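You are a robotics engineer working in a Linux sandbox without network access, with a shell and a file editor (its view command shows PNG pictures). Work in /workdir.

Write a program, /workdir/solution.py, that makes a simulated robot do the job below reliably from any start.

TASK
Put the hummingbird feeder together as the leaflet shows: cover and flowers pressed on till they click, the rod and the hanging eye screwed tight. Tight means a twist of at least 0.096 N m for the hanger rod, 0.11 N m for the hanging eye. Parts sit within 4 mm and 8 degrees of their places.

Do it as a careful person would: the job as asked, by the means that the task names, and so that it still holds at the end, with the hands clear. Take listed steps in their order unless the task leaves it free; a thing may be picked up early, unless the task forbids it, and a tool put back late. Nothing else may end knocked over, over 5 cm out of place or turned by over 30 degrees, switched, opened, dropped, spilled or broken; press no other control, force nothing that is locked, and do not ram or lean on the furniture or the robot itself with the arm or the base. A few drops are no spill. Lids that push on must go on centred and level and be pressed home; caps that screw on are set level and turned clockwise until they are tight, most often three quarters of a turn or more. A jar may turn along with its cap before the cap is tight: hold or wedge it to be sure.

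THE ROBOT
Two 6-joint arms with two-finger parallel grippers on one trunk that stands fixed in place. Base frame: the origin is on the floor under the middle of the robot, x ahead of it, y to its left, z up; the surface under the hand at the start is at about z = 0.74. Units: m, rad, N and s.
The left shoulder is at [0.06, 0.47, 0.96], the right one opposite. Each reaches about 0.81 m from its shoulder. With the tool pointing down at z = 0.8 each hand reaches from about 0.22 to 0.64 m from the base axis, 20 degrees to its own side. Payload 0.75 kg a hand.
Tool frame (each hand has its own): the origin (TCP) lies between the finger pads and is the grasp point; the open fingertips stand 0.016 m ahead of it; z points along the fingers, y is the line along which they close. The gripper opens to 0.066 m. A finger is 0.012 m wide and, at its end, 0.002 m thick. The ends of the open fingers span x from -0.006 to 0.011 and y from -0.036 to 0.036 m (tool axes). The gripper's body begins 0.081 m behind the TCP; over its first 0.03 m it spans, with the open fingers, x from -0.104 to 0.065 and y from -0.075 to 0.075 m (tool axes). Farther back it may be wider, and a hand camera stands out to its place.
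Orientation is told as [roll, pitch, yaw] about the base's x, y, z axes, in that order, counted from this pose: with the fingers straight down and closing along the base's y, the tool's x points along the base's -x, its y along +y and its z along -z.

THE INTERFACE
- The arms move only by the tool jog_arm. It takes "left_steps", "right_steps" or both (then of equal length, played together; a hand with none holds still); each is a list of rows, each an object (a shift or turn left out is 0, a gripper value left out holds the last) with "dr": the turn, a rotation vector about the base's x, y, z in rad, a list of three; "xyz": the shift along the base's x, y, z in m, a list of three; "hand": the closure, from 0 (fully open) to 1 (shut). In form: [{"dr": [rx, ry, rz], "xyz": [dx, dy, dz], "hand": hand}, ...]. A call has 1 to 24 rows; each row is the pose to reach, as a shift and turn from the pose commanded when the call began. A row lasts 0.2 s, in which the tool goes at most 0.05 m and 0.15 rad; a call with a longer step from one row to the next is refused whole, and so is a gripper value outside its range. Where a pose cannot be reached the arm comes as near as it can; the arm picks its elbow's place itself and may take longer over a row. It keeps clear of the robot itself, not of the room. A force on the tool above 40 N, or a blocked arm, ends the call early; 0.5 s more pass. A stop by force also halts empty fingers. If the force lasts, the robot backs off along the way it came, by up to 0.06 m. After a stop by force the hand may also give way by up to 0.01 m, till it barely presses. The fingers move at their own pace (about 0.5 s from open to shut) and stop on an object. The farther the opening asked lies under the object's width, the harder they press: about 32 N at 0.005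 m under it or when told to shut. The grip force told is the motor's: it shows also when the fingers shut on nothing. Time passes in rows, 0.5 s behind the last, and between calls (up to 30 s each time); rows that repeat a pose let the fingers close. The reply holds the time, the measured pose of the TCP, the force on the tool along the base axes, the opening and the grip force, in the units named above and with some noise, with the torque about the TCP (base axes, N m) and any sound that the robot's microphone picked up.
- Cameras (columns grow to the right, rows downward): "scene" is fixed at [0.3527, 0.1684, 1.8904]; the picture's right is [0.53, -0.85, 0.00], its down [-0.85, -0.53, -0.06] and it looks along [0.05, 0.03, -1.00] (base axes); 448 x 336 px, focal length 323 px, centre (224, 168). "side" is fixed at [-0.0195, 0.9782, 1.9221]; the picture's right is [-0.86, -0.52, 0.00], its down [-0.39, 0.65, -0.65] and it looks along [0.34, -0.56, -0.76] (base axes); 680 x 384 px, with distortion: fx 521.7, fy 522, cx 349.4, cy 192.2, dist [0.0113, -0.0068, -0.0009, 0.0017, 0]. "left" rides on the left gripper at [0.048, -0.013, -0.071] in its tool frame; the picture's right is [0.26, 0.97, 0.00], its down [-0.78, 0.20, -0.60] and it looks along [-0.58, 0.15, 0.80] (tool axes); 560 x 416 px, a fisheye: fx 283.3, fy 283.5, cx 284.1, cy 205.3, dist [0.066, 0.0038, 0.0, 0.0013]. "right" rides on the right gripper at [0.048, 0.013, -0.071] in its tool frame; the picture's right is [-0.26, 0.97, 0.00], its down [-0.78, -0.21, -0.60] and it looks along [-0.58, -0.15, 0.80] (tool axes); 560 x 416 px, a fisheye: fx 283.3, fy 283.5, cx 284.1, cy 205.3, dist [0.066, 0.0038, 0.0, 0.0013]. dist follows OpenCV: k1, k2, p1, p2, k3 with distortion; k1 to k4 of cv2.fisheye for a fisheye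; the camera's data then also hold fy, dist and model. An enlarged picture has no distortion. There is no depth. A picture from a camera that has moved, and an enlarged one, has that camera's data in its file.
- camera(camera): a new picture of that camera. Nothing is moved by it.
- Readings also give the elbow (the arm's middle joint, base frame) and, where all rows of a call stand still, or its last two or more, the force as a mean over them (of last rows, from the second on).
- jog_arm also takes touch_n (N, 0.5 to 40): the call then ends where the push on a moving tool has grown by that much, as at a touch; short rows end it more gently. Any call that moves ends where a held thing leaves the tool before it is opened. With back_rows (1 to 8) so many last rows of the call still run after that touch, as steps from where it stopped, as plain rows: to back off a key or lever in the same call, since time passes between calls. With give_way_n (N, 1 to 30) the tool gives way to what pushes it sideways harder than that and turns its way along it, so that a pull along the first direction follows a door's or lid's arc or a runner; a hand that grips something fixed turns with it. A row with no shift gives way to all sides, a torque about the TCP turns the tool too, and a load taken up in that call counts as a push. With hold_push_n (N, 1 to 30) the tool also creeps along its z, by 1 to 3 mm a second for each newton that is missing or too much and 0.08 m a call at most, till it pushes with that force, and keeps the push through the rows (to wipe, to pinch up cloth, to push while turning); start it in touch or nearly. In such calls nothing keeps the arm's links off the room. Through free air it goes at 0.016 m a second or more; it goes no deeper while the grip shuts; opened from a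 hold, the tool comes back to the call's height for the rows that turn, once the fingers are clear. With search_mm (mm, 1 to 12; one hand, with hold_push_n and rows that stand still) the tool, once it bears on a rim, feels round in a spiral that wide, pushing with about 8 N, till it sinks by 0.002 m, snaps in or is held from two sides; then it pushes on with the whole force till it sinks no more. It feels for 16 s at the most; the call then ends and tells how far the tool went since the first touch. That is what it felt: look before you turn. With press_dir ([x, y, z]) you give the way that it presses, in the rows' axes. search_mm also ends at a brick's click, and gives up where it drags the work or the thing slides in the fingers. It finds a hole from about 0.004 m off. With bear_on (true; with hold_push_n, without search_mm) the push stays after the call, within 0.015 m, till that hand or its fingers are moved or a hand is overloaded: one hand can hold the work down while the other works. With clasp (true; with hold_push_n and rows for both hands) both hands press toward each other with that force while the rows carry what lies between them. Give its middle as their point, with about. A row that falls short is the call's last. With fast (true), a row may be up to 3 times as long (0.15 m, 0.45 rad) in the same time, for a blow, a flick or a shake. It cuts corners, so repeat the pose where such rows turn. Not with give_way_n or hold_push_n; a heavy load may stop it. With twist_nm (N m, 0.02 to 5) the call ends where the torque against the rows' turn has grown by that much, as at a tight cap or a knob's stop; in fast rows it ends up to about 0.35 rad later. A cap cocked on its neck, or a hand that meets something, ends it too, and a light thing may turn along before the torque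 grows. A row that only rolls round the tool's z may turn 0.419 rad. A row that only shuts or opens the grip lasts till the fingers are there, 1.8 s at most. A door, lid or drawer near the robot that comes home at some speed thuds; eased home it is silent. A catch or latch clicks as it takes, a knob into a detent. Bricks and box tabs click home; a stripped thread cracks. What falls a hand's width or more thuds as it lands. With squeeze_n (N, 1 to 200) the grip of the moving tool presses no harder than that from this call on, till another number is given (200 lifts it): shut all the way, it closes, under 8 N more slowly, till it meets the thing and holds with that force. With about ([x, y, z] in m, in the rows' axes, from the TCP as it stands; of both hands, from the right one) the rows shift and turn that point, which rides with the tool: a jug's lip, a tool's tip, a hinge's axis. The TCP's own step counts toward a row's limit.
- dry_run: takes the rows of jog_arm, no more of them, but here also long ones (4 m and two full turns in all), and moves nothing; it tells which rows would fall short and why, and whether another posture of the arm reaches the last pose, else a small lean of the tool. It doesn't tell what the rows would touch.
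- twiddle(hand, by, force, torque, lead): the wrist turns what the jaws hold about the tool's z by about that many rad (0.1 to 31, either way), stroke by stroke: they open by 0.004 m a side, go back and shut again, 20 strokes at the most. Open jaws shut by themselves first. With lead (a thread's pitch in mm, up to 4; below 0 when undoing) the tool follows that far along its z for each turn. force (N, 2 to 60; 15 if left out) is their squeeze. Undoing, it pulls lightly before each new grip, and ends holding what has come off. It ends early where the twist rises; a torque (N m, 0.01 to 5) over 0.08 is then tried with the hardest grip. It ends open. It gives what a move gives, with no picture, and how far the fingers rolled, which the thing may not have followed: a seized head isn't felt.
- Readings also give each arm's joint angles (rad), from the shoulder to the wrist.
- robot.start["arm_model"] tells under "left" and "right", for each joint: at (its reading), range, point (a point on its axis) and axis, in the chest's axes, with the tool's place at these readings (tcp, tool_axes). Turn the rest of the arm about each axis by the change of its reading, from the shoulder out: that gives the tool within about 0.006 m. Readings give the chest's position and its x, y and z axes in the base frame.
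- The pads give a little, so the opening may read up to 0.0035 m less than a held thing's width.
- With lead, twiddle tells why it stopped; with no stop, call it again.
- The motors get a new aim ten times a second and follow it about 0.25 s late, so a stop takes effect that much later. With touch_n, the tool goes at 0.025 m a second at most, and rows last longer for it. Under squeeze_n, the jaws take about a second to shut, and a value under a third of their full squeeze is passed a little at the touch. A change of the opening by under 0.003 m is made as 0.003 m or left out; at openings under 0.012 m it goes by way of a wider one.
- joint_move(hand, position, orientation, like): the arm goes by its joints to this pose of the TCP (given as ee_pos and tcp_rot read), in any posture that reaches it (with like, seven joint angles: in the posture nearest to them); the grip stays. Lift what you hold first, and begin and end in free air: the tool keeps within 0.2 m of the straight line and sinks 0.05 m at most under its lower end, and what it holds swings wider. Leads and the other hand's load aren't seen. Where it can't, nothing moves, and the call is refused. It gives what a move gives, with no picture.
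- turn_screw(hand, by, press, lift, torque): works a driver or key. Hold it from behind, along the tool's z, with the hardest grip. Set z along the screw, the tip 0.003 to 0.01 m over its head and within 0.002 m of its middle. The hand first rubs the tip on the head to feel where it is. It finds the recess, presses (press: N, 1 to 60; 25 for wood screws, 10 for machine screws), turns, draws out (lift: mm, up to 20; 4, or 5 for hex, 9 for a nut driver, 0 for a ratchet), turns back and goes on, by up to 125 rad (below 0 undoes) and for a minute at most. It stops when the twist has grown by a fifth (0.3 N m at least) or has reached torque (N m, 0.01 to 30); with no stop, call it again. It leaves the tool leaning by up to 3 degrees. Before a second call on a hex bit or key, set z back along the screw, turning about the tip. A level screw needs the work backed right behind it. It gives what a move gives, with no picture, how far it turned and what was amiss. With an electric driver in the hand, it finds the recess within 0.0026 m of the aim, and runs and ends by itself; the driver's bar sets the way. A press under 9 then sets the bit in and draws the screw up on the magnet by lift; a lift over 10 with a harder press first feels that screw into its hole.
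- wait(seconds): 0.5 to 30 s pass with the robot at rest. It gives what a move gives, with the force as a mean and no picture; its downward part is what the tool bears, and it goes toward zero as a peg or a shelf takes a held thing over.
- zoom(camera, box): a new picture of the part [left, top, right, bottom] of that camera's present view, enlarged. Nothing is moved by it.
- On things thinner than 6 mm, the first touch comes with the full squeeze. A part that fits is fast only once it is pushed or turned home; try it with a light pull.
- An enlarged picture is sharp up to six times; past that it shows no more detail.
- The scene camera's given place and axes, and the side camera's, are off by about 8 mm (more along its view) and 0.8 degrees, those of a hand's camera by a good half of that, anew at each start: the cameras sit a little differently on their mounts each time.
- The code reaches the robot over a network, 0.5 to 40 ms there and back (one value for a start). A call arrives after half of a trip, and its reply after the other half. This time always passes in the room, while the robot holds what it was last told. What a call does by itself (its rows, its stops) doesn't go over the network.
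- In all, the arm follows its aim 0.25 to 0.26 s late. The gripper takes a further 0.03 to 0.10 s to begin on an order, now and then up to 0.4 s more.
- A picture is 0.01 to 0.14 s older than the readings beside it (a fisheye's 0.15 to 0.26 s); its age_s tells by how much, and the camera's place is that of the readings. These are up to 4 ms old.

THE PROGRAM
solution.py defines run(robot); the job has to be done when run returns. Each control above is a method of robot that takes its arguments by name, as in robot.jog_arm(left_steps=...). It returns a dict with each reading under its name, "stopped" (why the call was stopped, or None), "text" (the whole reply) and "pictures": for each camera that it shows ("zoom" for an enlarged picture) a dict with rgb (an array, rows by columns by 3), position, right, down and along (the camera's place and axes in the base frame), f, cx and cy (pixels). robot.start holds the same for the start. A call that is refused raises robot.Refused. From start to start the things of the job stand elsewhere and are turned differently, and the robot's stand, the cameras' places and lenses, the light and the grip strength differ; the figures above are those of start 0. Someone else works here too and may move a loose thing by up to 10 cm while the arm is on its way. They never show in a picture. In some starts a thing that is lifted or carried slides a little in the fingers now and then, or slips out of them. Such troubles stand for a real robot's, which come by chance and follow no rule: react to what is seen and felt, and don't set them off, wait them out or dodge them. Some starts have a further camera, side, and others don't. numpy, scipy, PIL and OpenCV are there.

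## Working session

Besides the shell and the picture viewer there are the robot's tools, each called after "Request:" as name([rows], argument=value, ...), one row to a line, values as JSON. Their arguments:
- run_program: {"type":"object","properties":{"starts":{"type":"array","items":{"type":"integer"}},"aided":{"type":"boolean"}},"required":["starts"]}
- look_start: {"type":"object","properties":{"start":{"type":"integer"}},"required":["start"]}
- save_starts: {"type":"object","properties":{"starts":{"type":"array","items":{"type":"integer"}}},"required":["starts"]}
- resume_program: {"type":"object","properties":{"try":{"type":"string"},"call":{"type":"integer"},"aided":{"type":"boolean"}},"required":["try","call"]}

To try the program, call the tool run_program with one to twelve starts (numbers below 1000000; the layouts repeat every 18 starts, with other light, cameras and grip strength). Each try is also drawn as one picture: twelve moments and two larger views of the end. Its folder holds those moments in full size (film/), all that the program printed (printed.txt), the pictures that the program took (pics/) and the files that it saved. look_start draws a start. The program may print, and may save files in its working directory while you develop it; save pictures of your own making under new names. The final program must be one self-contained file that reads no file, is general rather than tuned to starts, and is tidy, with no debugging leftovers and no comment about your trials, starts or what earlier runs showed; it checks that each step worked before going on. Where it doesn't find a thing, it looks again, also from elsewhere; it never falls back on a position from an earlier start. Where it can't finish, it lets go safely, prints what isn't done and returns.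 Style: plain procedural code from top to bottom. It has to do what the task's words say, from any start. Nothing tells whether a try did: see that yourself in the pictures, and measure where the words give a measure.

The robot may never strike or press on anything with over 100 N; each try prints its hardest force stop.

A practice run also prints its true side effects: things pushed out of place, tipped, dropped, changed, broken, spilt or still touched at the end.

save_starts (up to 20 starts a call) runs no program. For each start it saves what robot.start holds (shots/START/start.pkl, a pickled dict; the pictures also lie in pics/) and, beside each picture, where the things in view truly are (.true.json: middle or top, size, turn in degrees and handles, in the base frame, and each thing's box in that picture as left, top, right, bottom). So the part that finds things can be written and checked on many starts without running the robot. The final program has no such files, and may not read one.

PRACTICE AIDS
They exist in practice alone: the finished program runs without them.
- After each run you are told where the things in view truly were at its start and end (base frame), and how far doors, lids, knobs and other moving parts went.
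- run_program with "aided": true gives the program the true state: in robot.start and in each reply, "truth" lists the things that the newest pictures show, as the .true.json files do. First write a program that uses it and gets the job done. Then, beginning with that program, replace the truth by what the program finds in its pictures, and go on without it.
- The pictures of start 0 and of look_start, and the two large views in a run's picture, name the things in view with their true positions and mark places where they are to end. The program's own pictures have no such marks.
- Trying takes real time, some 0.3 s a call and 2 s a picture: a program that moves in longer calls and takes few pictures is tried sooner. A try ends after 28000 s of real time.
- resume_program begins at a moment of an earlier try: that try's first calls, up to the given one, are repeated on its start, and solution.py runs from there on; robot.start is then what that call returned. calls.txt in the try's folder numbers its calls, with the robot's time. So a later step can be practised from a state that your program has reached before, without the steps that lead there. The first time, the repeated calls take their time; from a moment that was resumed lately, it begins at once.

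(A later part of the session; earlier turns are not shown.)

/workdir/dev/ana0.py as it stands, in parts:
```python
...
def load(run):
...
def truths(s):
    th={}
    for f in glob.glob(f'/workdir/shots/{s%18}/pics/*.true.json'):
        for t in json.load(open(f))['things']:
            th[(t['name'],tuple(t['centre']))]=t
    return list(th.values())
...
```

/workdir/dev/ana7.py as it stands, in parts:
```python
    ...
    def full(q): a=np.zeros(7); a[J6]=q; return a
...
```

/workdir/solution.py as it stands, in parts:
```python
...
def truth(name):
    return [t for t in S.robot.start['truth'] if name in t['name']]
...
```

```bash
mkdir -p /workdir/src; cd /workdir/src; cat > 10_base.py <<'E'
"""Put the hummingbird feeder together: ring, cover, flowers, rod, moat, hanging eye."""
from types import SimpleNamespace

import cv2
import numpy as np
from scipy.spatial.transform import Rotation

SIDES = ('left', 'right')
TABLE = 0.74
TRAY = 0.744
UP = np.array([0.0, 0.0, 1.0])
MM = 0.001

world = SimpleNamespace()


class Trouble(Exception):
    """A step did not work; it may be tried again."""


# ---------------------------------------------------------------- geometry

def unit(v):
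    return v / np.maximum(np.linalg.norm(v, axis=-1, keepdims=True), 1e-12)


def turn(vector):
    return cv2.Rodrigues(np.array(vector, float))[0]


def turn_vector(R):
    return Rotation.from_matrix(R).as_rotvec()


def frame(R=None, p=(0, 0, 0)):
    T = np.eye(4)
    T[:3, 3] = p
    if R is not None:
        T[:3, :3] = R
    return T


def inverse(T):
    return frame(T[:3, :3].T, -T[:3, :3].T @ T[:3, 3])


def apply(T, points):
    return np.asarray(points) @ T[:3, :3].T + T[:3, 3]


def shifted(T, shift):
    return frame(T[:3, :3], T[:3, 3] + shift)


def twist(x):
    """The pose given by a rotation vector and a shift."""
    return frame(turn(x[:3]), x[3:])


def twist_jacobian(pose_of, x):
    """How pose_of(x) turns about the origin and shifts with each element of x."""
    back = inverse(pose_of(x))
    columns = []
    for step in np.eye(len(x)) * 1e-6:
        D = pose_of(x + step) @ back
        columns.append([D[2, 1], D[0, 2], D[1, 0], *D[:3, 3]])
    return np.array(columns).T / 1e-6


def heading(angle):
    return np.array([np.cos(angle), np.sin(angle), 0.0])


def angle_between(a, b):
    return np.arccos(np.clip(unit(a) @ unit(b), -1, 1))


def gap(a, b):
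    """The level distance between two points."""
    return np.hypot(a[0] - b[0], a[1] - b[1])


def tool_axes(yaw, lean=0.0):
    """Fingers down with the camera behind them as seen along yaw; the tips lean on along yaw."""
    return turn(UP * yaw) @ turn([0, -lean, 0]) @ np.diag([-1.0, 1.0, -1.0])

E
cat > 20_arm.py <<'E'

# ---------------------------------------------------------------- the arms

JOINT_LOW = np.array([-2.9, -1.6, 0.25, -2.4, 0.3, -2.95])
JOINT_HIGH = np.array([2.9, 1.15, 2.9, 2.4, 2.1, 2.95])
FLANGE = np.array([[0.0, 0.0, 1.0], [0.0, 1.0, 0.0], [-1.0, 0.0, 0.0]])
BACK_OFF = np.array([0.02, 0.08, 0.045, 0.03, 0.04, 0.0])
BACK_OFF_SHARES = (1.0, 1.0, 0.6, 0.3, 0.15, 0.0, 0.0)
OPEN = 0.066


def call(control, **arguments):
    reply = getattr(world.robot, control)(**arguments)
    if 'left_ee_pos' in reply:
        world.reading = reply
    return reply


def describe_arm(start, side):
    """Link lengths from the robot's own model; errors holds joint zeros, stand and camera mount."""
    model = start['arm_model'][side]
    shoulder, elbow, wrist = np.array(model['point'])[[1, 3, 5]]
    upper = elbow - shoulder
    bend = np.arctan2(upper @ np.cross(model['axis'][1], UP), upper[2]) - model['at'][1]
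    return SimpleNamespace(
        shoulder=shoulder + start['chest position'], upper=np.linalg.norm(upper), bend=bend,
        fore=np.linalg.norm(wrist - elbow), hand=np.linalg.norm(model['tcp'] - wrist),
        mount=inverse(read_pose(side)) @ told_pose(start['pictures'][side]), errors=np.zeros(18))


def forward(side, q):
    arm = world.arms[side]
    swing = turn(UP * q[0])
    elbow = arm.shoulder + swing @ turn([0, q[1] + arm.bend, 0]) @ UP * arm.upper
    fore = swing @ turn([0, q[1] + q[2] - np.pi / 2, 0])
    R = fore @ turn([q[3], 0, 0]) @ turn([0, q[4], 0]) @ turn([q[5], 0, 0]) @ FLANGE
    return frame(R, elbow + fore[:, 0] * arm.fore + R[:, 2] * arm.hand)


def backward(side, T):
    """The joint angles, elbow up, for a pose of the tool; a pose too far gives the stretched arm."""
    arm = world.arms[side]
    w = T[:3, 3] - T[:3, 2] * arm.hand - arm.shoulder
    out, far = np.hypot(w[0], w[1]), np.linalg.norm(w)
    cosine = (arm.upper ** 2 + far ** 2 - arm.fore ** 2) / (2 * arm.upper * far)
    upper = np.arctan2(out, w[2]) - np.arccos(np.clip(cosine, -1, 1))
    pitch = np.arctan2(arm.upper * np.cos(upper) - w[2], out - arm.upper * np.sin(upper))
    swing, lift = np.arctan2(w[1], w[0]), upper - arm.bend
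    M = (turn(UP * swing) @ turn([0, pitch, 0])).T @ T[:3, :3] @ FLANGE.T
    return np.array([swing, lift, pitch - lift + np.pi / 2, np.arctan2(M[1, 0], -M[2, 0]),
                     np.arccos(np.clip(M[0, 0], -1, 1)), np.arctan2(M[0, 1], M[0, 2])])


def stand(side, errors):
    shoulder = frame(None, world.arms[side].shoulder)
    return shoulder @ twist(errors[6:12]) @ inverse(shoulder)


def true_tool(side, q, errors=None):
    errors = world.arms[side].errors if errors is None else errors
    return stand(side, errors) @ forward(side, q + errors[:6])


def true_camera(side, q, errors=None):
    errors = world.arms[side].errors if errors is None else errors
    return true_tool(side, q, errors) @ world.arms[side].mount @ twist(errors[12:])


def joints_for(side, T):
    """The joint readings at which the tool truly has the pose T."""
    errors = world.arms[side].errors
    return backward(side, inverse(stand(side, errors)) @ T) - errors[:6]


def within_limits(q):
    return bool(np.all(q > JOINT_LOW) and np.all(q < JOINT_HIGH))


def read_pose(side):
    R = Rotation.from_euler('xyz', world.reading[side + '_tcp_rot']).as_matrix()
    return frame(R @ tool_axes(0.0), world.reading[side + '_ee_pos'])


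def joints(side):
    return backward(side, read_pose(side))


def tool(side):
    return true_tool(side, joints(side))


def opening(side):
    return world.reading[side + '_finger_gap']


def rows_between(start, poses):
    return [dict(xyz=(T[:3, 3] - start[:3, 3]).tolist(), dr=turn_vector(T[:3, :3] @ start[:3, :3].T).tolist())
            for T in poses]


def follow(side, path, **options):
    """Run through a list of joint readings; gives the reason if the robot stopped early."""
    poses = [read_pose(side)] + [forward(side, q) for q in path]
    for first in range(0, len(path), 24):
        rows = rows_between(poses[first], poses[first + 1:first + 25])
        stopped = call('jog_arm', **{side + '_steps': rows}, **options)['stopped']
        if stopped:
            return stopped
    return None


def eased(side, joints_at, stride):
    """Points of the path joints_at(0..1) that start and end gently and fit into rows."""
    fine = [forward(side, joints_at(share)) for share in np.linspace(0, 1, 13)]
    need = max(max(np.linalg.norm(b[:3, 3] - a[:3, 3]) / stride,
                   np.linalg.norm(turn_vector(b[:3, :3] @ a[:3, :3].T)) / 0.13) for a, b in zip(fine, fine[1:]))
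    count = int(need * 12) + 3
    speed = np.minimum(1.0, np.minimum(np.arange(1, count + 1), np.arange(count, 0, -1)) / 3.0)
    speed = np.r_[speed[:1], speed] if count > 4 else speed
    return [joints_at(share) for share in np.cumsum(speed) / speed.sum()]


def swing_to(side, goal, stride=0.04):
    """Go to the joint readings goal, each joint turning evenly."""
    start = joints(side)
    stopped = follow(side, eased(side, lambda share: start + share * (goal - start), stride) + [goal])
    if stopped:
        raise Trouble(f'the {side} arm was stopped: {stopped}')


def line_to(side, goal, stride=0.02, **options):
    """Go straight to the true pose goal; gives the reason if the robot stopped early."""
    start = tool(side)
    spin, shift = turn_vector(goal[:3, :3] @ start[:3, :3].T), goal[:3, 3] - start[:3, 3]

    def joints_at(share):
        return joints_for(side, frame(turn(spin * share) @ start[:3, :3], start[:3, 3] + shift * share))
    return follow(side, eased(side, joints_at, stride), **options)


def settle(side, goal, tolerance, tries=5):
    """Come to rest at goal from above, so that each joint's friction is taken up for going down."""
    q = joints_for(side, goal)
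    way = np.sign(joints_for(side, shifted(goal, -0.01 * UP)) - q)
    way[[0, 1, 3]] = -1, 1, way[3] if abs(q[3]) > 0.15 else -1
    for _ in range(tries):
        stopped = follow(side, [q - way * BACK_OFF * share for share in (0.5,) + BACK_OFF_SHARES])
        if stopped:
            raise Trouble(f'the {side} arm was stopped: {stopped}')
        miss = tool(side)[:3, 3] - goal[:3, 3]
        if np.linalg.norm(miss * (1, 1, 0.3)) < tolerance:
            return


def set_opening(side, width, squeeze=200):
    closure = float(np.clip(1 - width / OPEN, 0, 1))
    call('jog_arm', **{side + '_steps': [dict(hand=closure)]}, squeeze_n=squeeze)


def park(side):
    outward = 1 if side == 'left' else -1
    place = world.arms[side].shoulder + 0.28 * heading(0.9 * outward) + 0.1 * UP
    swing_to(side, joints_for(side, frame(tool_axes(0.9 * outward), place)))

E
cat > 30_pictures.py <<'E'

# ---------------------------------------------------------------- pictures

def told_pose(picture):
    axes = np.array([picture['right'], picture['down'], picture['along']]).T
    return frame(Rotation.from_matrix(axes).as_matrix(), picture['position'])


def pixels(view, X):
    """Where points given in the camera's axes lie in the picture."""
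    if view.get('model') == 'fisheye':
        off = np.hypot(X[..., 0], X[..., 1])
        angle = np.arctan2(off, X[..., 2])
        scale = angle * np.polyval([*view['dist'][::-1], 1], angle ** 2) / np.maximum(off, 1e-12)
    else:
        scale = 1 / np.maximum(X[..., 2], 1e-6)
    focal = np.array([view['f'], view.get('fy', view['f'])])
    return X[..., :2] * scale[..., None] * focal + (view['cx'] - 0.5, view['cy'] - 0.5)


def project(view, points):
    return pixels(view, apply(inverse(view['pose']), points))


def sample(image, places):
    places = places.astype(np.float32)
    return cv2.remap(image, places[..., 0], places[..., 1], cv2.INTER_LINEAR)


def camera_pose(view, errors=None):
    if view['camera'] == 'scene':
        return told_pose(view) @ twist(world.scene_errors if errors is None else errors)
    return true_camera(view['camera'], view['joints'], errors)


def as_view(camera, picture):
    view = dict(picture, camera=camera)
    if camera in SIDES:
        view['joints'] = backward(camera, told_pose(view) @ inverse(world.arms[camera].mount))
    view['pose'] = camera_pose(view)
    return view


def wide_view(camera):
    return as_view(camera, call('camera', camera=camera)['pictures'][camera])


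def close_view(camera, points):
    """An enlarged picture that holds the given points, as far as the camera sees them."""
    lens = world.lenses[camera]
    pose = camera_pose(dict(lens, camera=camera, joints=joints(camera) if camera in SIDES else None))
    places = project(dict(lens, pose=pose), points)
    size = np.array(lens['rgb'].shape[1::-1])
    low, high = np.clip(places.min(0), 0, size), np.clip(places.max(0), 0, size)
    half = np.clip((high - low).max() / 2, 45, size.min() / 2)
    middle = np.clip((low + high) / 2, half, size - half)
    box = np.r_[middle - half, middle + half].astype(int).tolist()
    return as_view(camera, call('zoom', camera=camera, box=box)['pictures']['zoom'])

E
cat > ../dev/tail.py <<'E'

# ---- development only
import pickle as _pk, time as _time
def begin(robot):
    world.robot, world.reading = robot, robot.start
    world.scene_errors = np.zeros(6)
    world.lenses = robot.start['pictures']
    world.arms = {side: describe_arm(robot.start, side) for side in SIDES}
E
cat > ../dev/x1.py <<'E'
def run(robot):
    begin(robot); np.set_printoptions(precision=4,suppress=True)
    for s in SIDES: park(s)
    out=dict(start=robot.start,scene=wide_view('scene'),tiles=[])
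    for x in (.39,.65):
        for y in (-.3,0,.3,.6):
            out['tiles'].append(close_view('scene',np.array([x,y,.75])+.17*np.array([[1,1,0],[1,-1,0],[-1,1,0],[-1,-1,0]])))
    _pk.dump(out,open('tiles.pkl','wb'))
E
cd ..; cat > build.sh <<'E'
#!/bin/bash
# build.sh [dev files...]  -> solution.py
cd /workdir; cat src/[0-9]*.py > solution.py
for f in "$@"; do cat dev/$f.py >> solution.py; done
python3 -m py_compile solution.py
E
chmod +x build.sh; ./build.sh tail x1; cat > dev/t1.py <<'E'
import sys,pickle; sys.path.insert(0,'/workdir')
from solution import *
np.set_printoptions(precision=4,suppress=True)
for s in (0,6,12):
    st=pickle.load(open(f'/workdir/shots/{s}/start.pkl','rb')); begin(SimpleNamespace(start=st))
    for h in SIDES:
        a=world.arms[h]; print(a.shoulder,round(a.upper,4),round(a.bend,4),round(a.fore,4),round(a.hand,4),joints(h),st[h+'_joint angles'],np.abs(forward(h,joints(h))-read_pose(h)).max())
E
python3 dev/t1.py
```

```text
[0.0601 0.47   0.96  ] 0.3059 0.196 0.3 0.1998 [-0.8744  0.1076  1.4489 -0.0009  1.595  -0.8724] [0.874, 0.108, 0.0, 1.447, 0.002, 1.597, 0.871] 3.183217578417441e-16
[ 0.0601 -0.47    0.96  ] 0.3058 0.1959 0.3 0.1997 [ 0.8995  0.2641  1.3599 -0.0004  1.5326  0.8995] [0.901, 0.264, 0.0, 1.36, 0.0, 1.531, 0.899] 2.220446049250313e-16
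[0.0602 0.4701 0.96  ] 0.3059 0.196 0.3 0.1998 [0.638  0.0701 1.7873 0.0002 1.3164 0.6377] [-0.639, 0.07, 0.0, 1.787, -0.002, 1.318, -0.637] 2.220446049250313e-16
[ 0.0602 -0.4699  0.96  ] 0.3059 0.1959 0.3 0.1997 [ 0.7327  0.2229  1.4425 -0.0007  1.4888  0.7308] [0.733, 0.223, 0.0, 1.442, 0.0, 1.489, 0.73] 1.43982048506075e-16
[0.06   0.47   0.9601] 0.3059 0.1959 0.3 0.1997 [-0.9164  0.3508  1.1559 -0.0011  1.6483 -0.9165] [0.916, 0.353, 0.0, 1.154, 0.002, 1.651, 0.915] 2.2898349882893854e-16
[ 0.06   -0.47    0.9601] 0.3059 0.196 0.3 0.1997 [0.3949 0.2133 1.4711 0.0001 1.4679 0.3929] [0.394, 0.213, 0.0, 1.47, 0.0, 1.47, 0.393] 2.220446049250313e-16
```

```bash
cd /workdir/src; cat > 25_shapes.py <<'E'

# ---------------------------------------------------------------- the parts' shapes (mm)

def around(radius, height, angles):
    return np.c_[radius * np.cos(angles), radius * np.sin(angles), np.full(len(angles), height)]


def lathe(profile, pose=None, spacing=1.5):
    """Rows of a point and the normals on its two sides, wherever a turned body can show an outline.

    The profile is a list of (radius, height) with the solid on its left."""
    profile = np.array(profile, float)
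    along = np.diff(profile, axis=0)
    normals = unit(np.c_[along[:, 1], -along[:, 0]])
    rows = []
    for k, (radius, height) in enumerate(profile[:-1]):
        count = int(np.clip(2 * np.pi * radius / spacing, 24, 200))
        angles = np.arange(count) * 2 * np.pi / count
        if k and along[k - 1, 0] * along[k, 1] > along[k - 1, 1] * along[k, 0]:
            rows.append(np.c_[around(radius, height, angles), around(*normals[k - 1], angles),
                              around(*normals[k], angles)])
        steps = int(np.linalg.norm(along[k]) / spacing + 0.5) if normals[k, 0] > 0.01 else 0
        for share in (np.arange(steps) + 0.5) / max(steps, 1):
            rows.append(np.c_[around(*(profile[k] + share * along[k]), angles),
                              around(*normals[k], angles - np.pi / count),
                              around(*normals[k], angles + np.pi / count)])
    rows = np.vstack(rows).reshape(-1, 3, 3)
    if pose is not None:
        rows = rows @ pose[:3, :3].T
        rows[:, 0] += pose[:3, 3]
    rows[:, 0] *= MM
    return rows


def hoop(radius, wire, height=0.0):
    angles = np.arange(18) * np.pi / 8
    return np.c_[radius + wire * np.cos(angles), height + wire * np.sin(angles)]


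def disc(radius, low, high):
    return [(0, low), (radius, low), (radius, high), (0, high)]


def fifths(radius):
    return [frame(turn(UP * angle), radius * heading(angle)) for angle in np.arange(5) * 2 * np.pi / 5]


def make_kind(colour, radius, height, pieces):
    rows = np.vstack(pieces)
    cells = np.unique(np.round(rows[:, 0] / (3 * MM)), axis=0, return_index=True)[1]
    return SimpleNamespace(colour=colour, radius=radius * MM, height=height * MM, rows=rows, cloud=rows[cells, 0])


def make_kinds():
    petals = np.vstack([lathe(disc(7.7, 19.6, 21), pose, 0.8) for pose in fifths(6.3)])
    petals = petals[np.hypot(petals[:, 0, 0], petals[:, 0, 1]) > 12.2 * MM]
    lying = frame(turn([0, np.pi / 2, 0]))
    return dict(
        bowl=make_kind('clear', 66, 34, [
            lathe([(0, 0), (62, 0), (62, 9), (66, 10), (66, 12), (62, 12), (62, 34), (60, 34), (60, 3)])]),
        ring=make_kind('red', 94, 14, [
            lathe([(66, 0), (67.5, 0), (67.5, 14), (64.5, 14), (64.5, 0), (66, 0)]), lathe(hoop(91, 3, 7.5), None, 3),
            *[lathe([(2.5, 70), (2.5, 86)], shifted(pose @ lying, 7.5 * UP)) for pose in fifths(0)]]),
        cover=make_kind('red', 66, 27, [
            lathe([(63, 0), (66, 0), (66, 8), (63, 11), (16, 11), (16, 25.5), (14.5, 27), (0, 27)]),
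            *[lathe([(12, 11), (8.2, 11), (8.2, 7.5), (12, 7.5)], pose) for pose in fifths(44)]]),
        flower=make_kind('gold', 14, 21, [
            lathe([(0, 0), (7.1, 0), (8.1, 1), (8.1, 7.3), (10.85, 7.3), (10.85, 16.5)], None, 0.8), petals]),
        rod=make_kind('gold', 9, 135, [
            lathe([(0, 0), (2.2, 0), (3.8, 4), (3.8, 29), (9, 29), (9, 55.5), (4, 55.5), (4, 96.5), (9, 96.5),
                   (9, 104.5), (3, 104.5), (3, 132), (1.7, 135), (0, 135)])]),
        moat=make_kind('red', 25, 24, [
            lathe([(0, 0), (24.3, 0), (25, 0.7), (25, 20.3), (24.3, 21), (22, 21)]), lathe(disc(7, 20, 24))]),
        eye=make_kind('gold', 15, 42.4, [
            lathe(disc(9, 0, 16), None, 0.8), lathe(hoop(12.3, 2.6), shifted(lying, 27.5 * UP))]))


KINDS = make_kinds()


def outline(kind, eye, most):
    """Points of the outline seen from eye, and their outward normals, in the part's axes."""
    rows = KINDS[kind].rows
    facing = np.einsum('nkj,nj->nk', rows[:, 1:], eye - rows[:, 0])
    found = np.flatnonzero(facing[:, 0] * facing[:, 1] < 0)
    found = found[np.linspace(0, len(found) - 1, min(most, len(found))).astype(int)]
    return rows[found, 0], unit(np.einsum('nkj,nk->nj', rows[found, 1:], np.abs(facing[found, ::-1])))

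E
cat > 22_paths.py <<'E'

# ---------------------------------------------------------------- keeping clear of things

BLOCKS = np.array([[[-0.030, -0.077, -0.115], [0.030, 0.077, -0.072]],
                   [[0.030, -0.028, -0.105], [0.070, 0.028, -0.062]],
                   [[-0.108, -0.030, -0.140], [-0.030, 0.030, -0.085]],
                   [[-0.050, -0.050, -0.240], [0.050, 0.050, -0.115]]])


def corners(low, high):
    return np.array([[x, y, z] for x in (low[0], high[0]) for y in (low[1], high[1]) for z in (low[2], high[2])])


def hand_corners(width):
    half = width / 2
    return np.vstack([corners((-0.006, -half - 0.003, 0.016), (0.006, half + 0.003, 0.016)),
                      corners((-0.030, -half - 0.028, -0.050), (0.030, half + 0.028, -0.050)),
                      *[corners(*block) for block in BLOCKS]])


def hand_distance(points, width):
    """About how far the nearest of the points, in the tool's axes, is from the hand."""
    x, y, z = np.abs(points[:, 0]), np.abs(points[:, 1]) - width / 2, points[:, 2]
    back = np.clip(0.016 - z, 0, 0.066)
    fingers = np.max([z - 0.016, -0.075 - z, x - 0.006 - 0.36 * back, -y, y - 0.003 - 0.38 * back], axis=0)
    blocks = np.maximum(BLOCKS[:, None, 0] - points, points - BLOCKS[:, None, 1]).max(axis=2)
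    return min(fingers.min(), blocks.min())


def obstacles(*spared):
    """Points on everything that stands on the table, but for the spared parts."""
    clouds = [apply(part.pose, KINDS[part.kind].cloud) for part in world.parts
              if not any(part is other for other in spared)]
    return np.vstack(clouds + [world.rims])


def clearance(T, width, cloud):
    """The room that the hand at pose T has from the table and the cloud."""
    near = cloud[np.linalg.norm(cloud - apply(T, (0, 0, -0.06)), axis=1) < 0.2]
    room = apply(T, hand_corners(width))[:, 2].min() - TRAY
    return min(room, hand_distance(apply(inverse(T), near), width)) if len(near) else room


def load_clearance(kind, T, cloud):
    """The room that a carried part at pose T has from the table and the cloud."""
    shape = KINDS[kind]
    points = apply(inverse(T), cloud)
    outside = np.max([np.hypot(points[:, 0], points[:, 1]) - shape.radius, -points[:, 2],
                      points[:, 2] - shape.height], axis=0)
    return min(outside.min(initial=1.0), apply(T, shape.cloud)[:, 2].min() - TRAY)


def raised(side, T, level):
    """T lifted to level, and drawn toward the shoulder where the arm would fall short."""
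    arm = world.arms[side]
    T = shifted(T, max(0.0, level - T[2, 3]) * UP)
    wrist = T[:3, 3] - T[:3, 2] * arm.hand - arm.shoulder
    room = np.sqrt((arm.upper + arm.fore - 0.008) ** 2 - wrist[2] ** 2) / np.hypot(wrist[0], wrist[1])
    return shifted(T, wrist * (1, 1, 0) * min(0.0, room - 1))


def travel(side, goal, load=None, margin=0.016):
    """Go to the true pose goal: up as little as clears everything, across, and down."""
    start, cloud, width = tool(side), obstacles(load), opening(side)

    def room(q):
        T = true_tool(side, q)
        carried = load_clearance(load.kind, T @ load.in_hand, cloud) if load else 1.0
        return min(clearance(T, width, cloud), carried)

    for level in np.arange(min(start[2, 3], goal[2, 3]), 1.12, 0.015):
        high = [raised(side, T, level) for T in (start, goal)]
        first, last = [joints_for(side, T) for T in high]
        if all(room(first + share * (last - first)) > margin for share in np.linspace(0, 1, 17)):
            break
    if high[0][2, 3] > start[2, 3] + 0.004:
        check_free(side, line_to(side, high[0], 0.025))
    swing_to(side, last, 0.025 if load else 0.04)
    if high[1][2, 3] > goal[2, 3] + 0.004:
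        check_free(side, line_to(side, goal, 0.025))

E
python3 - <<'E'
import re
s=open('/workdir/src/20_arm.py').read()
s=s.replace('''    stopped = follow(side, eased(side, lambda share: start + share * (goal - start), stride) + [goal])
    if stopped:
        raise Trouble(f'the {side} arm was stopped: {stopped}')
''','''    check_free(side, follow(side, eased(side, lambda share: start + share * (goal - start), stride) + [goal]))
''')
s=s.replace('''        stopped = follow(side, [q - way * BACK_OFF * share for share in (0.5,) + BACK_OFF_SHARES])
        if stopped:
            raise Trouble(f'the {side} arm was stopped: {stopped}')
''','''        check_free(side, follow(side, [q - way * BACK_OFF * share for share in BACK_OFF_SHARES]))
''')
s=s.replace("BACK_OFF_SHARES = (1.0,","BACK_OFF_SHARES = (0.5, 1.0,")
s=s.replace('''def eased(''','''def check_free(side, stopped):
    if stopped:
        raise Trouble(f'the {side} arm was stopped: {stopped}')


def eased(''')
open('/workdir/src/20_arm.py','w').write(s)
E
cat > 50_calib.py <<'E'

# ---------------------------------------------------------------- learning the arms' and cameras' errors

ARM_SPREAD = np.repeat([0.04, 0.015, 0.01, 0.008, 0.005], [6, 3, 3, 3, 3])
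SHOT_SPREAD = np.repeat([0.002, 0.0004], 3)
SCENE_SPREAD = np.repeat([0.015, 0.012], 3)


def looking_pose(side, target, axes, distance):
    """The tool's pose at which its camera has target in the clear part of its picture."""
    camera = target - axes @ unit(np.array([-0.28, 0.0, 1.0])) * distance
    return frame(axes, camera - axes @ world.arms[side].mount[:3, 3])


def survey_poses(side, count):
    """Poses that look at the parts and differ so much that the arm's errors can be told apart."""
    places = lambda *kinds: [part.pose[:3, 3] for part in world.parts if part.kind in kinds]
    cover, flowers = places('cover')[0], np.mean(places('flower'), axis=0)
    targets = [(cover + flowers) / 2, flowers, cover] + places('ring' if side == 'left' else 'moat')
    farthest = max(part.pose[0, 3] for part in world.parts)
    cloud, random, choices = obstacles(), np.random.default_rng(0), []
    for _ in range(4000):
        yaw, lean, roll = random.uniform((-np.pi, -0.6, -0.5), (np.pi, 0.8, 0.5))
        T = looking_pose(side, targets[random.integers(len(targets))], tool_axes(yaw, lean) @ turn([roll, 0, 0]),
                         random.uniform(0.19, 0.27))
        q = joints_for(side, T)
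        if (within_limits(q + 0.1) and within_limits(q - 0.2) and abs(q[3]) < 1.3 and clearance(T, OPEN, cloud) > 0.06
                and apply(T, hand_corners(OPEN))[:, 0].max() < farthest and len(choices) < 150):
            camera = inverse(true_camera(side, q))
            effect = twist_jacobian(lambda errors: camera @ true_camera(side, q, errors), np.zeros(18))
            choices.append((T, q, effect * ARM_SPREAD / SHOT_SPREAD[:, None]))
    known, chosen = np.eye(18), []
    for _ in range(count):
        best = max(range(len(choices)), key=lambda k: np.linalg.slogdet(known + choices[k][2].T @ choices[k][2])[1])
        known += choices[best][2].T @ choices[best][2]
        chosen.append(choices.pop(best)[:2])
    poses, here = [], joints(side)
    while chosen:
        T, here = chosen.pop(int(np.argmin([np.abs(q - here).sum() for _, q in chosen])))
        poses.append(T)
    return poses

E
cat >> ../dev/tail.py <<'E'
    world.rims = np.zeros((0, 3)); world.parts = []
def truth_parts(things):
    out=[]
    for t in things:
        n=t['name'].split()[-1]
        if n not in KINDS: continue
        c=np.array(t['centre']); R=turn(UP*np.radians(t['yaw']-90))
        if n=='rod': R=turn(UP*np.radians(t['yaw']+180))@turn([np.pi/2,0,0])
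        out.append(SimpleNamespace(kind=n,pose=frame(R,c-R[:,2]*KINDS[n].height/2)))
    return out
E
cat > ../dev/x1.py <<'E'
def run(robot):
    begin(robot); np.set_printoptions(precision=4,suppress=True)
    for s in SIDES: park(s)
    out=dict(start=robot.start,scene=wide_view('scene'),tiles=[],views=[])
    out['truth']=world.robot.camera(camera='scene')['truth']
    world.parts=truth_parts(out['truth'])
    for x in (.39,.65):
        for y in (-.3,0,.3,.6):
            out['tiles'].append(close_view('scene',np.array([x,y,.75])+.17*np.array([[1,1,0],[1,-1,0],[-1,1,0],[-1,-1,0]])))
    for s in SIDES:
        for T in survey_poses(s,12):
            travel(s,T,margin=.04); out['views'].append(wide_view(s))
        travel(s,raised(s,tool(s),.95)); park(s)
    print(world.reading['t'])
    _pk.dump(out,open('tiles.pkl','wb'))
E
cd ..; ./build.sh tail x1; cat > dev/t1.py <<'E'
import sys,pickle,time; sys.path.insert(0,'/workdir'); sys.path.insert(0,'/workdir/dev')
from ana0 import truths
from solution import *
np.set_printoptions(precision=2,suppress=True)
print({k:(len(v.rows),len(v.cloud)) for k,v in KINDS.items()})
for s in (12,):
    st=pickle.load(open(f'/workdir/shots/{s}/start.pkl','rb')); begin(SimpleNamespace(start=st)); world.parts=truth_parts(truths(s))
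    for h in SIDES:
        t=time.time(); P=survey_poses(h,12); print(time.time()-t)
        for T in P: print(T[:3,3],joints_for(h,T))
E
python3 dev/t1.py
```

```text
{'bowl': (6000, 2224), 'ring': (6962, 2622), 'cover': (3404, 1266), 'flower': (2132, 224), 'rod': (2703, 511), 'moat': (2112, 448), 'eye': (2881, 338)}
2.150430202484131
[0.51 0.48 0.91] [ 0.19  0.66  1.18 -0.41  1.71 -0.87]
[0.49 0.48 0.89] [ 0.24  0.57  1.42 -0.48  1.52 -0.95]
[0.47 0.32 0.86] [-0.55  0.7   1.31  0.45  1.57 -1.67]
[ 0.35 -0.06  0.87] [-1.22  0.77  1.11  0.55  0.99 -1.25]
[ 0.33 -0.08  0.85] [-1.34  0.95  0.94  0.82  1.18 -1.19]
[ 0.36 -0.09  0.85] [-1.24  0.86  1.08  0.73  0.87  2.35]
[ 0.38 -0.09  0.91] [-1.17  1.01  0.49  0.39  1.34  2.03]
[0.53 0.34 0.88] [-0.41  0.79  1.01  0.34  1.7   1.74]
[0.5  0.54 0.86] [ 0.43  0.67  1.45 -0.67  1.47  2.44]
[0.42 0.52 0.85] [ 0.52  0.31  2.13 -0.94  1.    1.87]
[0.41 0.35 0.91] [-0.54  0.01  2.2   0.67  0.72  2.1 ]
[0.39 0.45 0.89] [ 0.11 -0.08  2.39 -0.62  0.56 -0.05]
2.084462881088257
[ 0.46 -0.19  0.91] [0.4  0.5  1.48 0.6  1.21 0.83]
[ 0.5  -0.16  0.88] [0.39 0.85 0.95 0.62 1.55 1.89]
[ 0.53 -0.13  0.87] [0.57 1.01 0.59 0.18 1.59 2.61]
[ 0.34 -0.05  0.84] [ 1.26  0.83  1.24 -0.79  1.4   1.95]
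[ 0.35 -0.12  0.84] [ 1.09  0.38  1.99 -1.01  0.62  2.2 ]
[ 0.56 -0.32  0.89] [0.19 0.4  1.7  0.51 0.62 2.27]
[ 0.57 -0.36  0.84] [ 0.04  0.52  1.77  0.99  0.6  -1.43]
[ 0.57 -0.39  0.83] [-0.11  0.64  1.65  1.09  0.89 -1.51]
[ 0.38 -0.07  0.86] [ 1.16  0.64  1.48 -0.8   1.11 -0.74]
[ 0.35 -0.06  0.9 ] [ 1.16  0.48  1.54 -0.65  1.05 -2.48]
[ 0.42 -0.03  0.89] [ 1.03  1.05  0.49 -0.42  1.75 -2.4 ]
[ 0.43 -0.06  0.87] [ 0.96  1.04  0.56 -0.37  1.76 -0.06]
```

Request:
run_program(starts=[0,5,6,12,13,14,15,17], aided=true)

```text
start 0: the program ran to its end; ended at 137 s after 74 calls; force stops 0; side effects: none; picture: runs/013_start0/film.png
truly, at the start (base frame, m): nectar bowl middle [0.559, 0.286, 0.757], turned -135.0 degrees; perch ring middle [0.45, 0.585, 0.751], turned -90.0 degrees; ant moat middle [0.693, -0.178, 0.752], turned 27.0 degrees; feeder cover middle [0.565, 0.023, 0.757], turned -94.0 degrees; feeding flower middle [0.364, 0.07, 0.754], turned -90.0 degrees; feeding flower middle [0.364, 0.008, 0.754], turned -90.0 degrees; feeding flower middle [0.364, -0.054, 0.754], turned -90.0 degrees; feeding flower middle [0.447, 0.099, 0.754], turned -168.0 degrees; feeding flower middle [0.55, 0.13, 0.75], turned 11.0 degrees; hanger rod middle [0.618, 0.606, 0.753], turned -180.0 degrees; hanging eye middle [0.422, -0.117, 0.765], turned -90.0 degrees; cream parts tray middle [0.482, -0.025, 0.747], turned -90.0 degrees
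truly, at the end (base frame, m): nectar bowl middle [0.559, 0.286, 0.757], turned -135.0 degrees; perch ring middle [0.45, 0.585, 0.751], turned -90.0 degrees; ant moat middle [0.693, -0.178, 0.752], turned 27.0 degrees; feeder cover middle [0.565, 0.023, 0.757], turned -94.0 degrees; feeding flower middle [0.364, 0.07, 0.754], turned -90.0 degrees; feeding flower middle [0.364, 0.008, 0.754], turned -90.0 degrees; feeding flower middle [0.364, -0.054, 0.754], turned -90.0 degrees; feeding flower middle [0.447, 0.099, 0.754], turned -168.0 degrees; feeding flower middle [0.55, 0.13, 0.75], turned 11.0 degrees; hanger rod middle [0.618, 0.606, 0.753], turned -180.0 degrees; cream parts tray middle [0.49, 0.596, 0.747], turned -90.0 degrees
truly, parts that move: trash can lid turns from 0 (shut) to 94 (open) degrees: -0 at the start, -0 to -0 on the way, -0 at the end
136.6

start 5: the program ran to its end; ended at 124 s after 71 calls; force stops 0; side effects: none; picture: runs/013_start5/film.png
truly, at the start (base frame, m): nectar bowl middle [0.498, 0.11, 0.757], turned -9.0 degrees; perch ring middle [0.452, 0.404, 0.751], turned -91.0 degrees; ant moat middle [0.573, -0.273, 0.756], turned 77.0 degrees; feeder cover middle [0.554, -0.158, 0.757], turned -90.0 degrees; feeding flower middle [0.365, -0.104, 0.754], turned -90.0 degrees; feeding flower middle [0.366, -0.166, 0.754], turned -90.0 degrees; feeding flower middle [0.366, -0.228, 0.754], turned -90.0 degrees; feeding flower middle [0.392, -0.023, 0.75], turned -85.0 degrees; feeding flower middle [0.427, -0.121, 0.754], turned -70.0 degrees; hanger rod middle [0.621, 0.421, 0.753], turned 179.0 degrees; hanging eye middle [0.424, -0.291, 0.765], turned -90.0 degrees; cream parts tray middle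 [0.484, -0.198, 0.747], turned -90.0 degrees
truly, at the end (base frame, m): nectar bowl middle [0.541, 0.182, 0.757], turned -12.0 degrees; perch ring middle [0.452, 0.404, 0.751], turned -91.0 degrees; ant moat middle [0.573, -0.273, 0.756], turned 77.0 degrees; feeder cover middle [0.554, -0.158, 0.757], turned -90.0 degrees; feeding flower middle [0.365, -0.104, 0.754], turned -90.0 degrees; feeding flower middle [0.366, -0.166, 0.754], turned -90.0 degrees; feeding flower middle [0.366, -0.228, 0.754], turned -90.0 degrees; feeding flower middle [0.392, -0.023, 0.75], turned -85.0 degrees; feeding flower middle [0.427, -0.121, 0.754], turned -70.0 degrees; hanger rod middle [0.621, 0.421, 0.753], turned 179.0 degrees; hanging eye middle [0.424, -0.291, 0.765], turned -90.0 degrees
124.1

start 6: the program ran to its end; ended at 121 s after 70 calls; force stops 0; side effects: none; picture: runs/013_start6/film.png
truly, at the start (base frame, m): nectar bowl middle [0.492, 0.148, 0.757], turned -17.0 degrees; perch ring middle [0.484, 0.414, 0.751], turned -97.0 degrees; ant moat middle [0.637, -0.236, 0.756], turned -46.0 degrees; feeder cover middle [0.593, -0.106, 0.757], turned 109.0 degrees; feeding flower middle [0.407, -0.05, 0.754], turned -85.0 degrees; feeding flower middle [0.413, -0.112, 0.754], turned -85.0 degrees; feeding flower middle [0.419, -0.173, 0.754], turned -85.0 degrees; feeding flower middle [0.61, 0.056, 0.75], turned 160.0 degrees; feeding flower middle [0.533, 0.026, 0.75], turned 64.0 degrees; hanger rod middle [0.654, 0.414, 0.753], turned 173.0 degrees; hanging eye middle [0.483, -0.231, 0.765], turned -85.0 degrees; cream parts tray middle [0.534, -0.133, 0.747], turned -85.0 degrees; cream parts tray middle [0.525, 0.42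, 0.747], turned -97.0 degrees; teal t-shirt middle [0.706, 0.799, 0.777], its own corners (two of the hem, then the upper outer ends) [[0.623, 0.79, 0.746], [0.693, 0.804, 0.745], [0.752, 0.702, 0.745], [0.647, 0.874, 0.745]], the middle of its top edge [0.794, 0.774, 0.746], 20% lying open; small white wash tub middle [0.707, 0.785, 0.782], turned -90.0 degrees
truly, at the end (base frame, m): nectar bowl middle [0.492, 0.148, 0.757], turned -17.0 degrees; perch ring middle [0.484, 0.414, 0.751], turned -97.0 degrees; ant moat middle [0.637, -0.236, 0.756], turned -46.0 degrees; feeder cover middle [0.593, -0.106, 0.757], turned 109.0 degrees; feeding flower middle [0.407, -0.05, 0.754], turned -85.0 degrees; feeding flower middle [0.413, -0.112, 0.754], turned -85.0 degrees; feeding flower middle [0.419, -0.173, 0.754], turned -85.0 degrees; feeding flower middle [0.61, 0.056, 0.75], turned 160.0 degrees; feeding flower middle [0.533, 0.026, 0.75], turned 64.0 degrees; hanger rod middle [0.654, 0.414, 0.753], turned 173.0 degrees; hanging eye middle [0.483, -0.231, 0.765], turned -85.0 degrees
121.3

start 12: the program ran to its end; ended at 130 s after 74 calls; force stops 0; side effects: none; picture: runs/013_start12/film.png
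truly, at the start (base frame, m): nectar bowl middle [0.529, 0.118, 0.757], turned -18.0 degrees; perch ring middle [0.476, 0.403, 0.751], turned -92.0 degrees; ant moat middle [0.619, -0.279, 0.756], turned 166.0 degrees; feeder cover middle [0.593, -0.148, 0.757], turned -89.0 degrees; feeding flower middle [0.404, -0.097, 0.754], turned -89.0 degrees; feeding flower middle [0.405, -0.159, 0.754], turned -89.0 degrees; feeding flower middle [0.406, -0.221, 0.754], turned -89.0 degrees; feeding flower middle [0.565, -0.015, 0.75], turned -103.0 degrees; feeding flower middle [0.452, -0.01, 0.75], turned -44.0 degrees; hanger rod middle [0.645, 0.419, 0.753], turned 179.0 degrees; hanging eye middle [0.465, -0.282, 0.765], turned -89.0 degrees; cream parts tray middle [0.524, -0.189, 0.747], turned -89.0 degrees
truly, at the end (base frame, m): nectar bowl middle [0.529, 0.118, 0.757], turned -18.0 degrees; perch ring middle [0.476, 0.403, 0.751], turned -92.0 degrees; ant moat middle [0.619, -0.279, 0.756], turned 166.0 degrees; feeder cover middle [0.593, -0.148, 0.757], turned -89.0 degrees; feeding flower middle [0.404, -0.097, 0.754], turned -89.0 degrees; feeding flower middle [0.405, -0.159, 0.754], turned -89.0 degrees; feeding flower middle [0.406, -0.221, 0.754], turned -89.0 degrees; feeding flower middle [0.565, -0.015, 0.75], turned -103.0 degrees; feeding flower middle [0.452, -0.01, 0.75], turned -44.0 degrees; hanger rod middle [0.645, 0.419, 0.753], turned 179.0 degrees; hanging eye middle [0.465, -0.282, 0.765], turned -89.0 degrees
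129.6

start 13: the program ran to its end; ended at 126 s after 70 calls; force stops 0; side effects: none; picture: runs/013_start13/film.png
truly, at the start (base frame, m): nectar bowl middle [0.576, 0.229, 0.757], turned -44.0 degrees; perch ring middle [0.512, 0.482, 0.751], turned -91.0 degrees; ant moat middle [0.594, -0.154, 0.756], turned 74.0 degrees; feeder cover middle [0.602, -0.035, 0.757], turned -90.0 degrees; feeding flower middle [0.414, 0.02, 0.754], turned -90.0 degrees; feeding flower middle [0.414, -0.042, 0.754], turned -90.0 degrees; feeding flower middle [0.414, -0.104, 0.754], turned -90.0 degrees; feeding flower middle [0.494, 0.016, 0.754], turned 106.0 degrees; feeding flower middle [0.476, -0.073, 0.754], turned -90.0 degrees; hanger rod middle [0.681, 0.5, 0.753], turned 179.0 degrees; hanging eye middle [0.472, -0.167, 0.765], turned -90.0 degrees; cream parts tray middle [0.532, -0.075, 0.747], turned -90.0 degrees
truly, at the end (base frame, m): nectar bowl middle [0.576, 0.229, 0.757], turned -44.0 degrees; perch ring middle [0.512, 0.482, 0.751], turned -91.0 degrees; ant moat middle [0.594, -0.154, 0.756], turned 74.0 degrees; feeder cover middle [0.602, -0.035, 0.757], turned -90.0 degrees; feeding flower middle [0.414, 0.02, 0.754], turned -90.0 degrees; feeding flower middle [0.414, -0.042, 0.754], turned -90.0 degrees; feeding flower middle [0.414, -0.104, 0.754], turned -90.0 degrees; feeding flower middle [0.494, 0.016, 0.754], turned 106.0 degrees; feeding flower middle [0.476, -0.073, 0.754], turned -90.0 degrees; hanger rod middle [0.681, 0.5, 0.753], turned 179.0 degrees; hanging eye middle [0.472, -0.167, 0.765], turned -90.0 degrees
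125.9

start 14: the program ran to its end; ended at 127 s after 72 calls; force stops 0; side effects: none; picture: runs/013_start14/film.png
truly, at the start (base frame, m): nectar bowl middle [0.441, 0.226, 0.757], turned 152.0 degrees; perch ring middle [0.443, 0.487, 0.751], turned -91.0 degrees; ant moat middle [0.618, -0.196, 0.756], turned 170.0 degrees; feeder cover middle [0.566, -0.075, 0.757], turned 104.0 degrees; feeding flower middle [0.363, -0.054, 0.754], turned -86.0 degrees; feeding flower middle [0.367, -0.116, 0.754], turned -86.0 degrees; feeding flower middle [0.371, -0.178, 0.754], turned -86.0 degrees; feeding flower middle [0.403, 0.056, 0.75], turned 169.0 degrees; feeding flower middle [0.438, -0.016, 0.755], turned -123.0 degrees; hanger rod middle [0.613, 0.503, 0.753], turned 179.0 degrees; hanging eye middle [0.432, -0.237, 0.765], turned -86.0 degrees; cream parts tray middle [0.487, -0.141, 0.747], turned -86.0 degrees
truly, at the end (base frame, m): nectar bowl middle [0.441, 0.226, 0.757], turned 152.0 degrees; perch ring middle [0.443, 0.487, 0.751], turned -91.0 degrees; ant moat middle [0.618, -0.196, 0.756], turned 170.0 degrees; feeder cover middle [0.566, -0.075, 0.757], turned 104.0 degrees; feeding flower middle [0.363, -0.054, 0.754], turned -86.0 degrees; feeding flower middle [0.367, -0.116, 0.754], turned -86.0 degrees; feeding flower middle [0.371, -0.178, 0.754], turned -86.0 degrees; feeding flower middle [0.403, 0.056, 0.75], turned 169.0 degrees; feeding flower middle [0.438, -0.016, 0.755], turned -123.0 degrees; hanger rod middle [0.613, 0.503, 0.753], turned 179.0 degrees; hanging eye middle [0.432, -0.237, 0.765], turned -86.0 degrees; cream parts tray middle [0.484, 0.497, 0.747], turned -91.0 degrees
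126.6

start 15: the program ran to its end; ended at 134 s after 74 calls; force stops 0; side effects: none; picture: runs/013_start15/film.png
truly, at the start (base frame, m): nectar bowl middle [0.62, 0.181, 0.757], turned -87.0 degrees; perch ring middle [0.492, 0.474, 0.751], turned -90.0 degrees; ant moat middle [0.612, -0.231, 0.756], turned 82.0 degrees; feeder cover middle [0.597, -0.073, 0.757], turned 5.0 degrees; feeding flower middle [0.402, -0.041, 0.754], turned -92.0 degrees; feeding flower middle [0.399, -0.103, 0.754], turned -92.0 degrees; feeding flower middle [0.396, -0.165, 0.754], turned -92.0 degrees; feeding flower middle [0.598, 0.047, 0.75], turned 172.0 degrees; feeding flower middle [0.491, -0.078, 0.754], turned 69.0 degrees; hanger rod middle [0.661, 0.494, 0.753], turned -180.0 degrees; hanging eye middle [0.452, -0.231, 0.765], turned -92.0 degrees; cream parts tray middle [0.516, -0.141, 0.747], turned -92.0 degrees
truly, at the end (base frame, m): nectar bowl middle [0.62, 0.181, 0.757], turned -87.0 degrees; perch ring middle [0.492, 0.474, 0.751], turned -90.0 degrees; ant moat middle [0.612, -0.231, 0.756], turned 82.0 degrees; feeder cover middle [0.597, -0.073, 0.757], turned 5.0 degrees; feeding flower middle [0.402, -0.041, 0.754], turned -92.0 degrees; feeding flower middle [0.399, -0.103, 0.754], turned -92.0 degrees; feeding flower middle [0.396, -0.165, 0.754], turned -92.0 degrees; feeding flower middle [0.598, 0.047, 0.75], turned 172.0 degrees; feeding flower middle [0.491, -0.078, 0.754], turned 69.0 degrees; hanger rod middle [0.661, 0.494, 0.753], turned -180.0 degrees; hanging eye middle [0.452, -0.231, 0.765], turned -92.0 degrees
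133.8

start 17: the program ran to its end; ended at 149 s after 77 calls; force stops 0; side effects: none; picture: runs/013_start17/film.png
truly, at the start (base frame, m): nectar bowl middle [0.526, 0.245, 0.757], turned -141.0 degrees; perch ring middle [0.364, 0.554, 0.751], turned -90.0 degrees; ant moat middle [0.567, -0.242, 0.752], turned -128.0 degrees; feeder cover middle [0.506, -0.023, 0.757], turned -94.0 degrees; feeding flower middle [0.323, 0.046, 0.754], turned -94.0 degrees; feeding flower middle [0.318, -0.016, 0.754], turned -94.0 degrees; feeding flower middle [0.313, -0.078, 0.754], turned -94.0 degrees; feeding flower middle [0.376, 0.063, 0.754], turned -158.0 degrees; feeding flower middle [0.378, -0.052, 0.754], turned -94.0 degrees; hanger rod middle [0.533, 0.575, 0.753], turned 180.0 degrees; hanging eye middle [0.366, -0.145, 0.765], turned -94.0 degrees; cream parts tray middle [0.433, -0.058, 0.747], turned -94.0 degrees
truly, at the end (base frame, m): nectar bowl middle [0.526, 0.245, 0.757], turned -141.0 degrees; perch ring middle [0.364, 0.554, 0.751], turned -90.0 degrees; ant moat middle [0.567, -0.242, 0.752], turned -128.0 degrees; feeder cover middle [0.506, -0.023, 0.757], turned -94.0 degrees; feeding flower middle [0.323, 0.046, 0.754], turned -94.0 degrees; feeding flower middle [0.318, -0.016, 0.754], turned -94.0 degrees; feeding flower middle [0.313, -0.078, 0.754], turned -94.0 degrees; feeding flower middle [0.376, 0.063, 0.754], turned -158.0 degrees; feeding flower middle [0.378, -0.052, 0.754], turned -94.0 degrees; hanger rod middle [0.533, 0.575, 0.753], turned 180.0 degrees; hanging eye middle [0.366, -0.145, 0.765], turned -94.0 degrees; cream parts tray middle [0.404, 0.565, 0.747], turned -90.0 degrees
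148.6
```

```bash
cd /workdir
cd src; cat >> 30_pictures.py <<'E'

def white_of(rgb):
    """The colour that this camera gives to the cream trays."""
    colours = rgb[::3, ::3].reshape(-1, 3).astype(np.float32)
    return np.median(colours[colours[:, 2] >= np.percentile(colours[:, 2], 90)], axis=0)


def ramp(values, zero, one):
    return np.clip((values - zero) / (one - zero), 0, 1)


def colour_share(colours, colour):
    """From 0 to 1: how much white-balanced colours look like the given material."""
    red, green, blue = np.moveaxis(colours + 0.03, -1, 0)
    if colour == 'red':
        return ramp(green / red, 0.62, 0.46) * ramp(red, 0.14, 0.22) * ramp(blue / green, 0.62, 0.8)
    if colour == 'gold':
        return ramp(blue / green, 0.62, 0.48) * ramp(green / red, 0.45, 0.55) * ramp(red, 0.16, 0.26)
    if colour == 'clear':
        return ramp(blue / red, 0.62, 0.7) * ramp(red, 0.3, 0.4)
    return ramp(blue / red, 0.85, 0.92) * ramp(red, 0.5, 0.6)


def balanced(view):
    if 'balanced' not in view:
        view['balanced'] = cv2.GaussianBlur(view['rgb'] / world.white[view['camera']], (0, 0), 0.6)
    return view['balanced']


def top_view(views, low, high, height):
    """The pictures laid onto a level plane, one pixel to a millimetre; rows run along x."""
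    grid = np.stack(np.meshgrid(*[np.arange(low[k], high[k], MM) for k in (0, 1)], [height], indexing='ij'), -1)
    image = np.zeros(grid.shape[:2] + (3,), np.float32)
    best = np.zeros(grid.shape[:2])
    for view in views:
        places = project(view, grid[:, :, 0])
        inside = np.minimum(places, np.array(view['rgb'].shape[1::-1]) - 1 - places).min(axis=2)
        image[inside > best] = sample(balanced(view), places)[inside > best]
        best = np.maximum(best, inside)
    return image

E
cd ..; ./build.sh tail; cat > dev/d.py <<'E'
import sys,pickle,time; sys.path.insert(0,'/workdir'); sys.path.insert(0,'/workdir/dev')
from solution import *
np.set_printoptions(precision=2,suppress=True,linewidth=170)
STARTS=[0,5,6,12,13,14,15,17]
def load(s):
    D=pickle.load(open(f'/workdir/runs/013_start{s}/tiles.pkl','rb')); begin(SimpleNamespace(start=D['start']))
    world.white={'scene':white_of(np.vstack([v['rgb'] for v in D['tiles']]))}
    for h in SIDES: world.white[h]=white_of(np.vstack([v['rgb'] for v in D['views'] if v['camera']==h]))
    return D
def show(ims,cols,name='m',w=None):
    ims=[(np.clip(i,0,1.15)*220).astype(np.uint8) if i.dtype!=np.uint8 else i for i in ims]
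    if w: ims=[cv2.resize(i,(w,int(w*i.shape[0]/i.shape[1])),interpolation=cv2.INTER_AREA) for i in ims]
    H=max(i.shape[0] for i in ims); W=max(i.shape[1] for i in ims); out=np.zeros((H*((len(ims)+cols-1)//cols),W*cols,3),np.uint8)
    for k,i in enumerate(ims): out[k//cols*H:k//cols*H+i.shape[0],k%cols*W:k%cols*W+i.shape[1]]=i
    cv2.imwrite(f'/workdir/pics/{name}.png',out[:,:,::-1])
def classes(b):
    return np.dstack([np.maximum(colour_share(b,'red'),colour_share(b,'white')*.5),np.maximum(colour_share(b,'gold'),colour_share(b,'white')*.5),colour_share(b,'clear')])
E
cat > dev/t1.py <<'E'
from d import *
ims=[]
for s in STARTS:
    D=load(s); print(s,world.white,D['tiles'][0]['rgb'].shape,D['tiles'][0]['f'],[white_of(v['rgb']).astype(int).tolist() for v in D['views'][:24:6]])
    im=top_view(D['tiles'],(.22,-.45),(.82,.76),.755)[::-1,::-1]
    if s in (0,12,14): ims+=[im,classes(im)]
show(ims,2,w=900)
E
cd dev; python3 t1.py
```

```text
0 {'scene': array([232., 224., 208.], dtype=float32), 'left': array([232., 220., 197.], dtype=float32), 'right': array([216., 206., 183.], dtype=float32)} (336, 448, 3) 798.7 [[215, 205, 184], [211, 199, 176], [217, 207, 189], [202, 192, 168]]
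5 {'scene': array([219., 211., 195.], dtype=float32), 'left': array([242., 231., 211.], dtype=float32), 'right': array([234., 217., 191.], dtype=float32)} (336, 448, 3) 800.2 [[236, 225, 207], [239, 227, 205], [231, 215, 190], [219, 202, 175]]
6 {'scene': array([232., 224., 212.], dtype=float32), 'left': array([239., 229., 214.], dtype=float32), 'right': array([188., 180., 171.], dtype=float32)} (336, 448, 3) 897.7 [[252, 243, 227], [243, 234, 222], [184, 176, 169], [188, 179, 169]]
12 {'scene': array([214., 203., 178.], dtype=float32), 'left': array([215., 194., 156.], dtype=float32), 'right': array([204., 189., 161.], dtype=float32)} (336, 448, 3) 679.9 [[213, 192, 157], [223, 201, 158], [203, 188, 159], [208, 192, 163]]
13 {'scene': array([212., 193., 164.], dtype=float32), 'left': array([222., 200., 167.], dtype=float32), 'right': array([195., 176., 147.], dtype=float32)} (336, 448, 3) 820.6 [[219, 197, 167], [223, 201, 169], [180, 164, 140], [185, 169, 141]]
14 {'scene': array([204., 172., 141.], dtype=float32), 'left': array([220., 197., 172.], dtype=float32), 'right': array([220., 205., 179.], dtype=float32)} (336, 448, 3) 979.6 [[233, 208, 182], [209, 186, 160], [223, 208, 181], [199, 185, 159]]
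15 {'scene': array([187., 179., 161.], dtype=float32), 'left': array([224., 212., 192.], dtype=float32), 'right': array([224., 216., 199.], dtype=float32)} (336, 448, 3) 1032.6 [[255, 249, 228], [206, 195, 178], [216, 210, 194], [218, 211, 194]]
17 {'scene': array([215., 206., 190.], dtype=float32), 'left': array([227., 213., 195.], dtype=float32), 'right': array([216., 215., 202.], dtype=float32)} (336, 448, 3) 1140.4 [[221, 208, 191], [217, 204, 185], [207, 206, 192], [206, 205, 190]]
```

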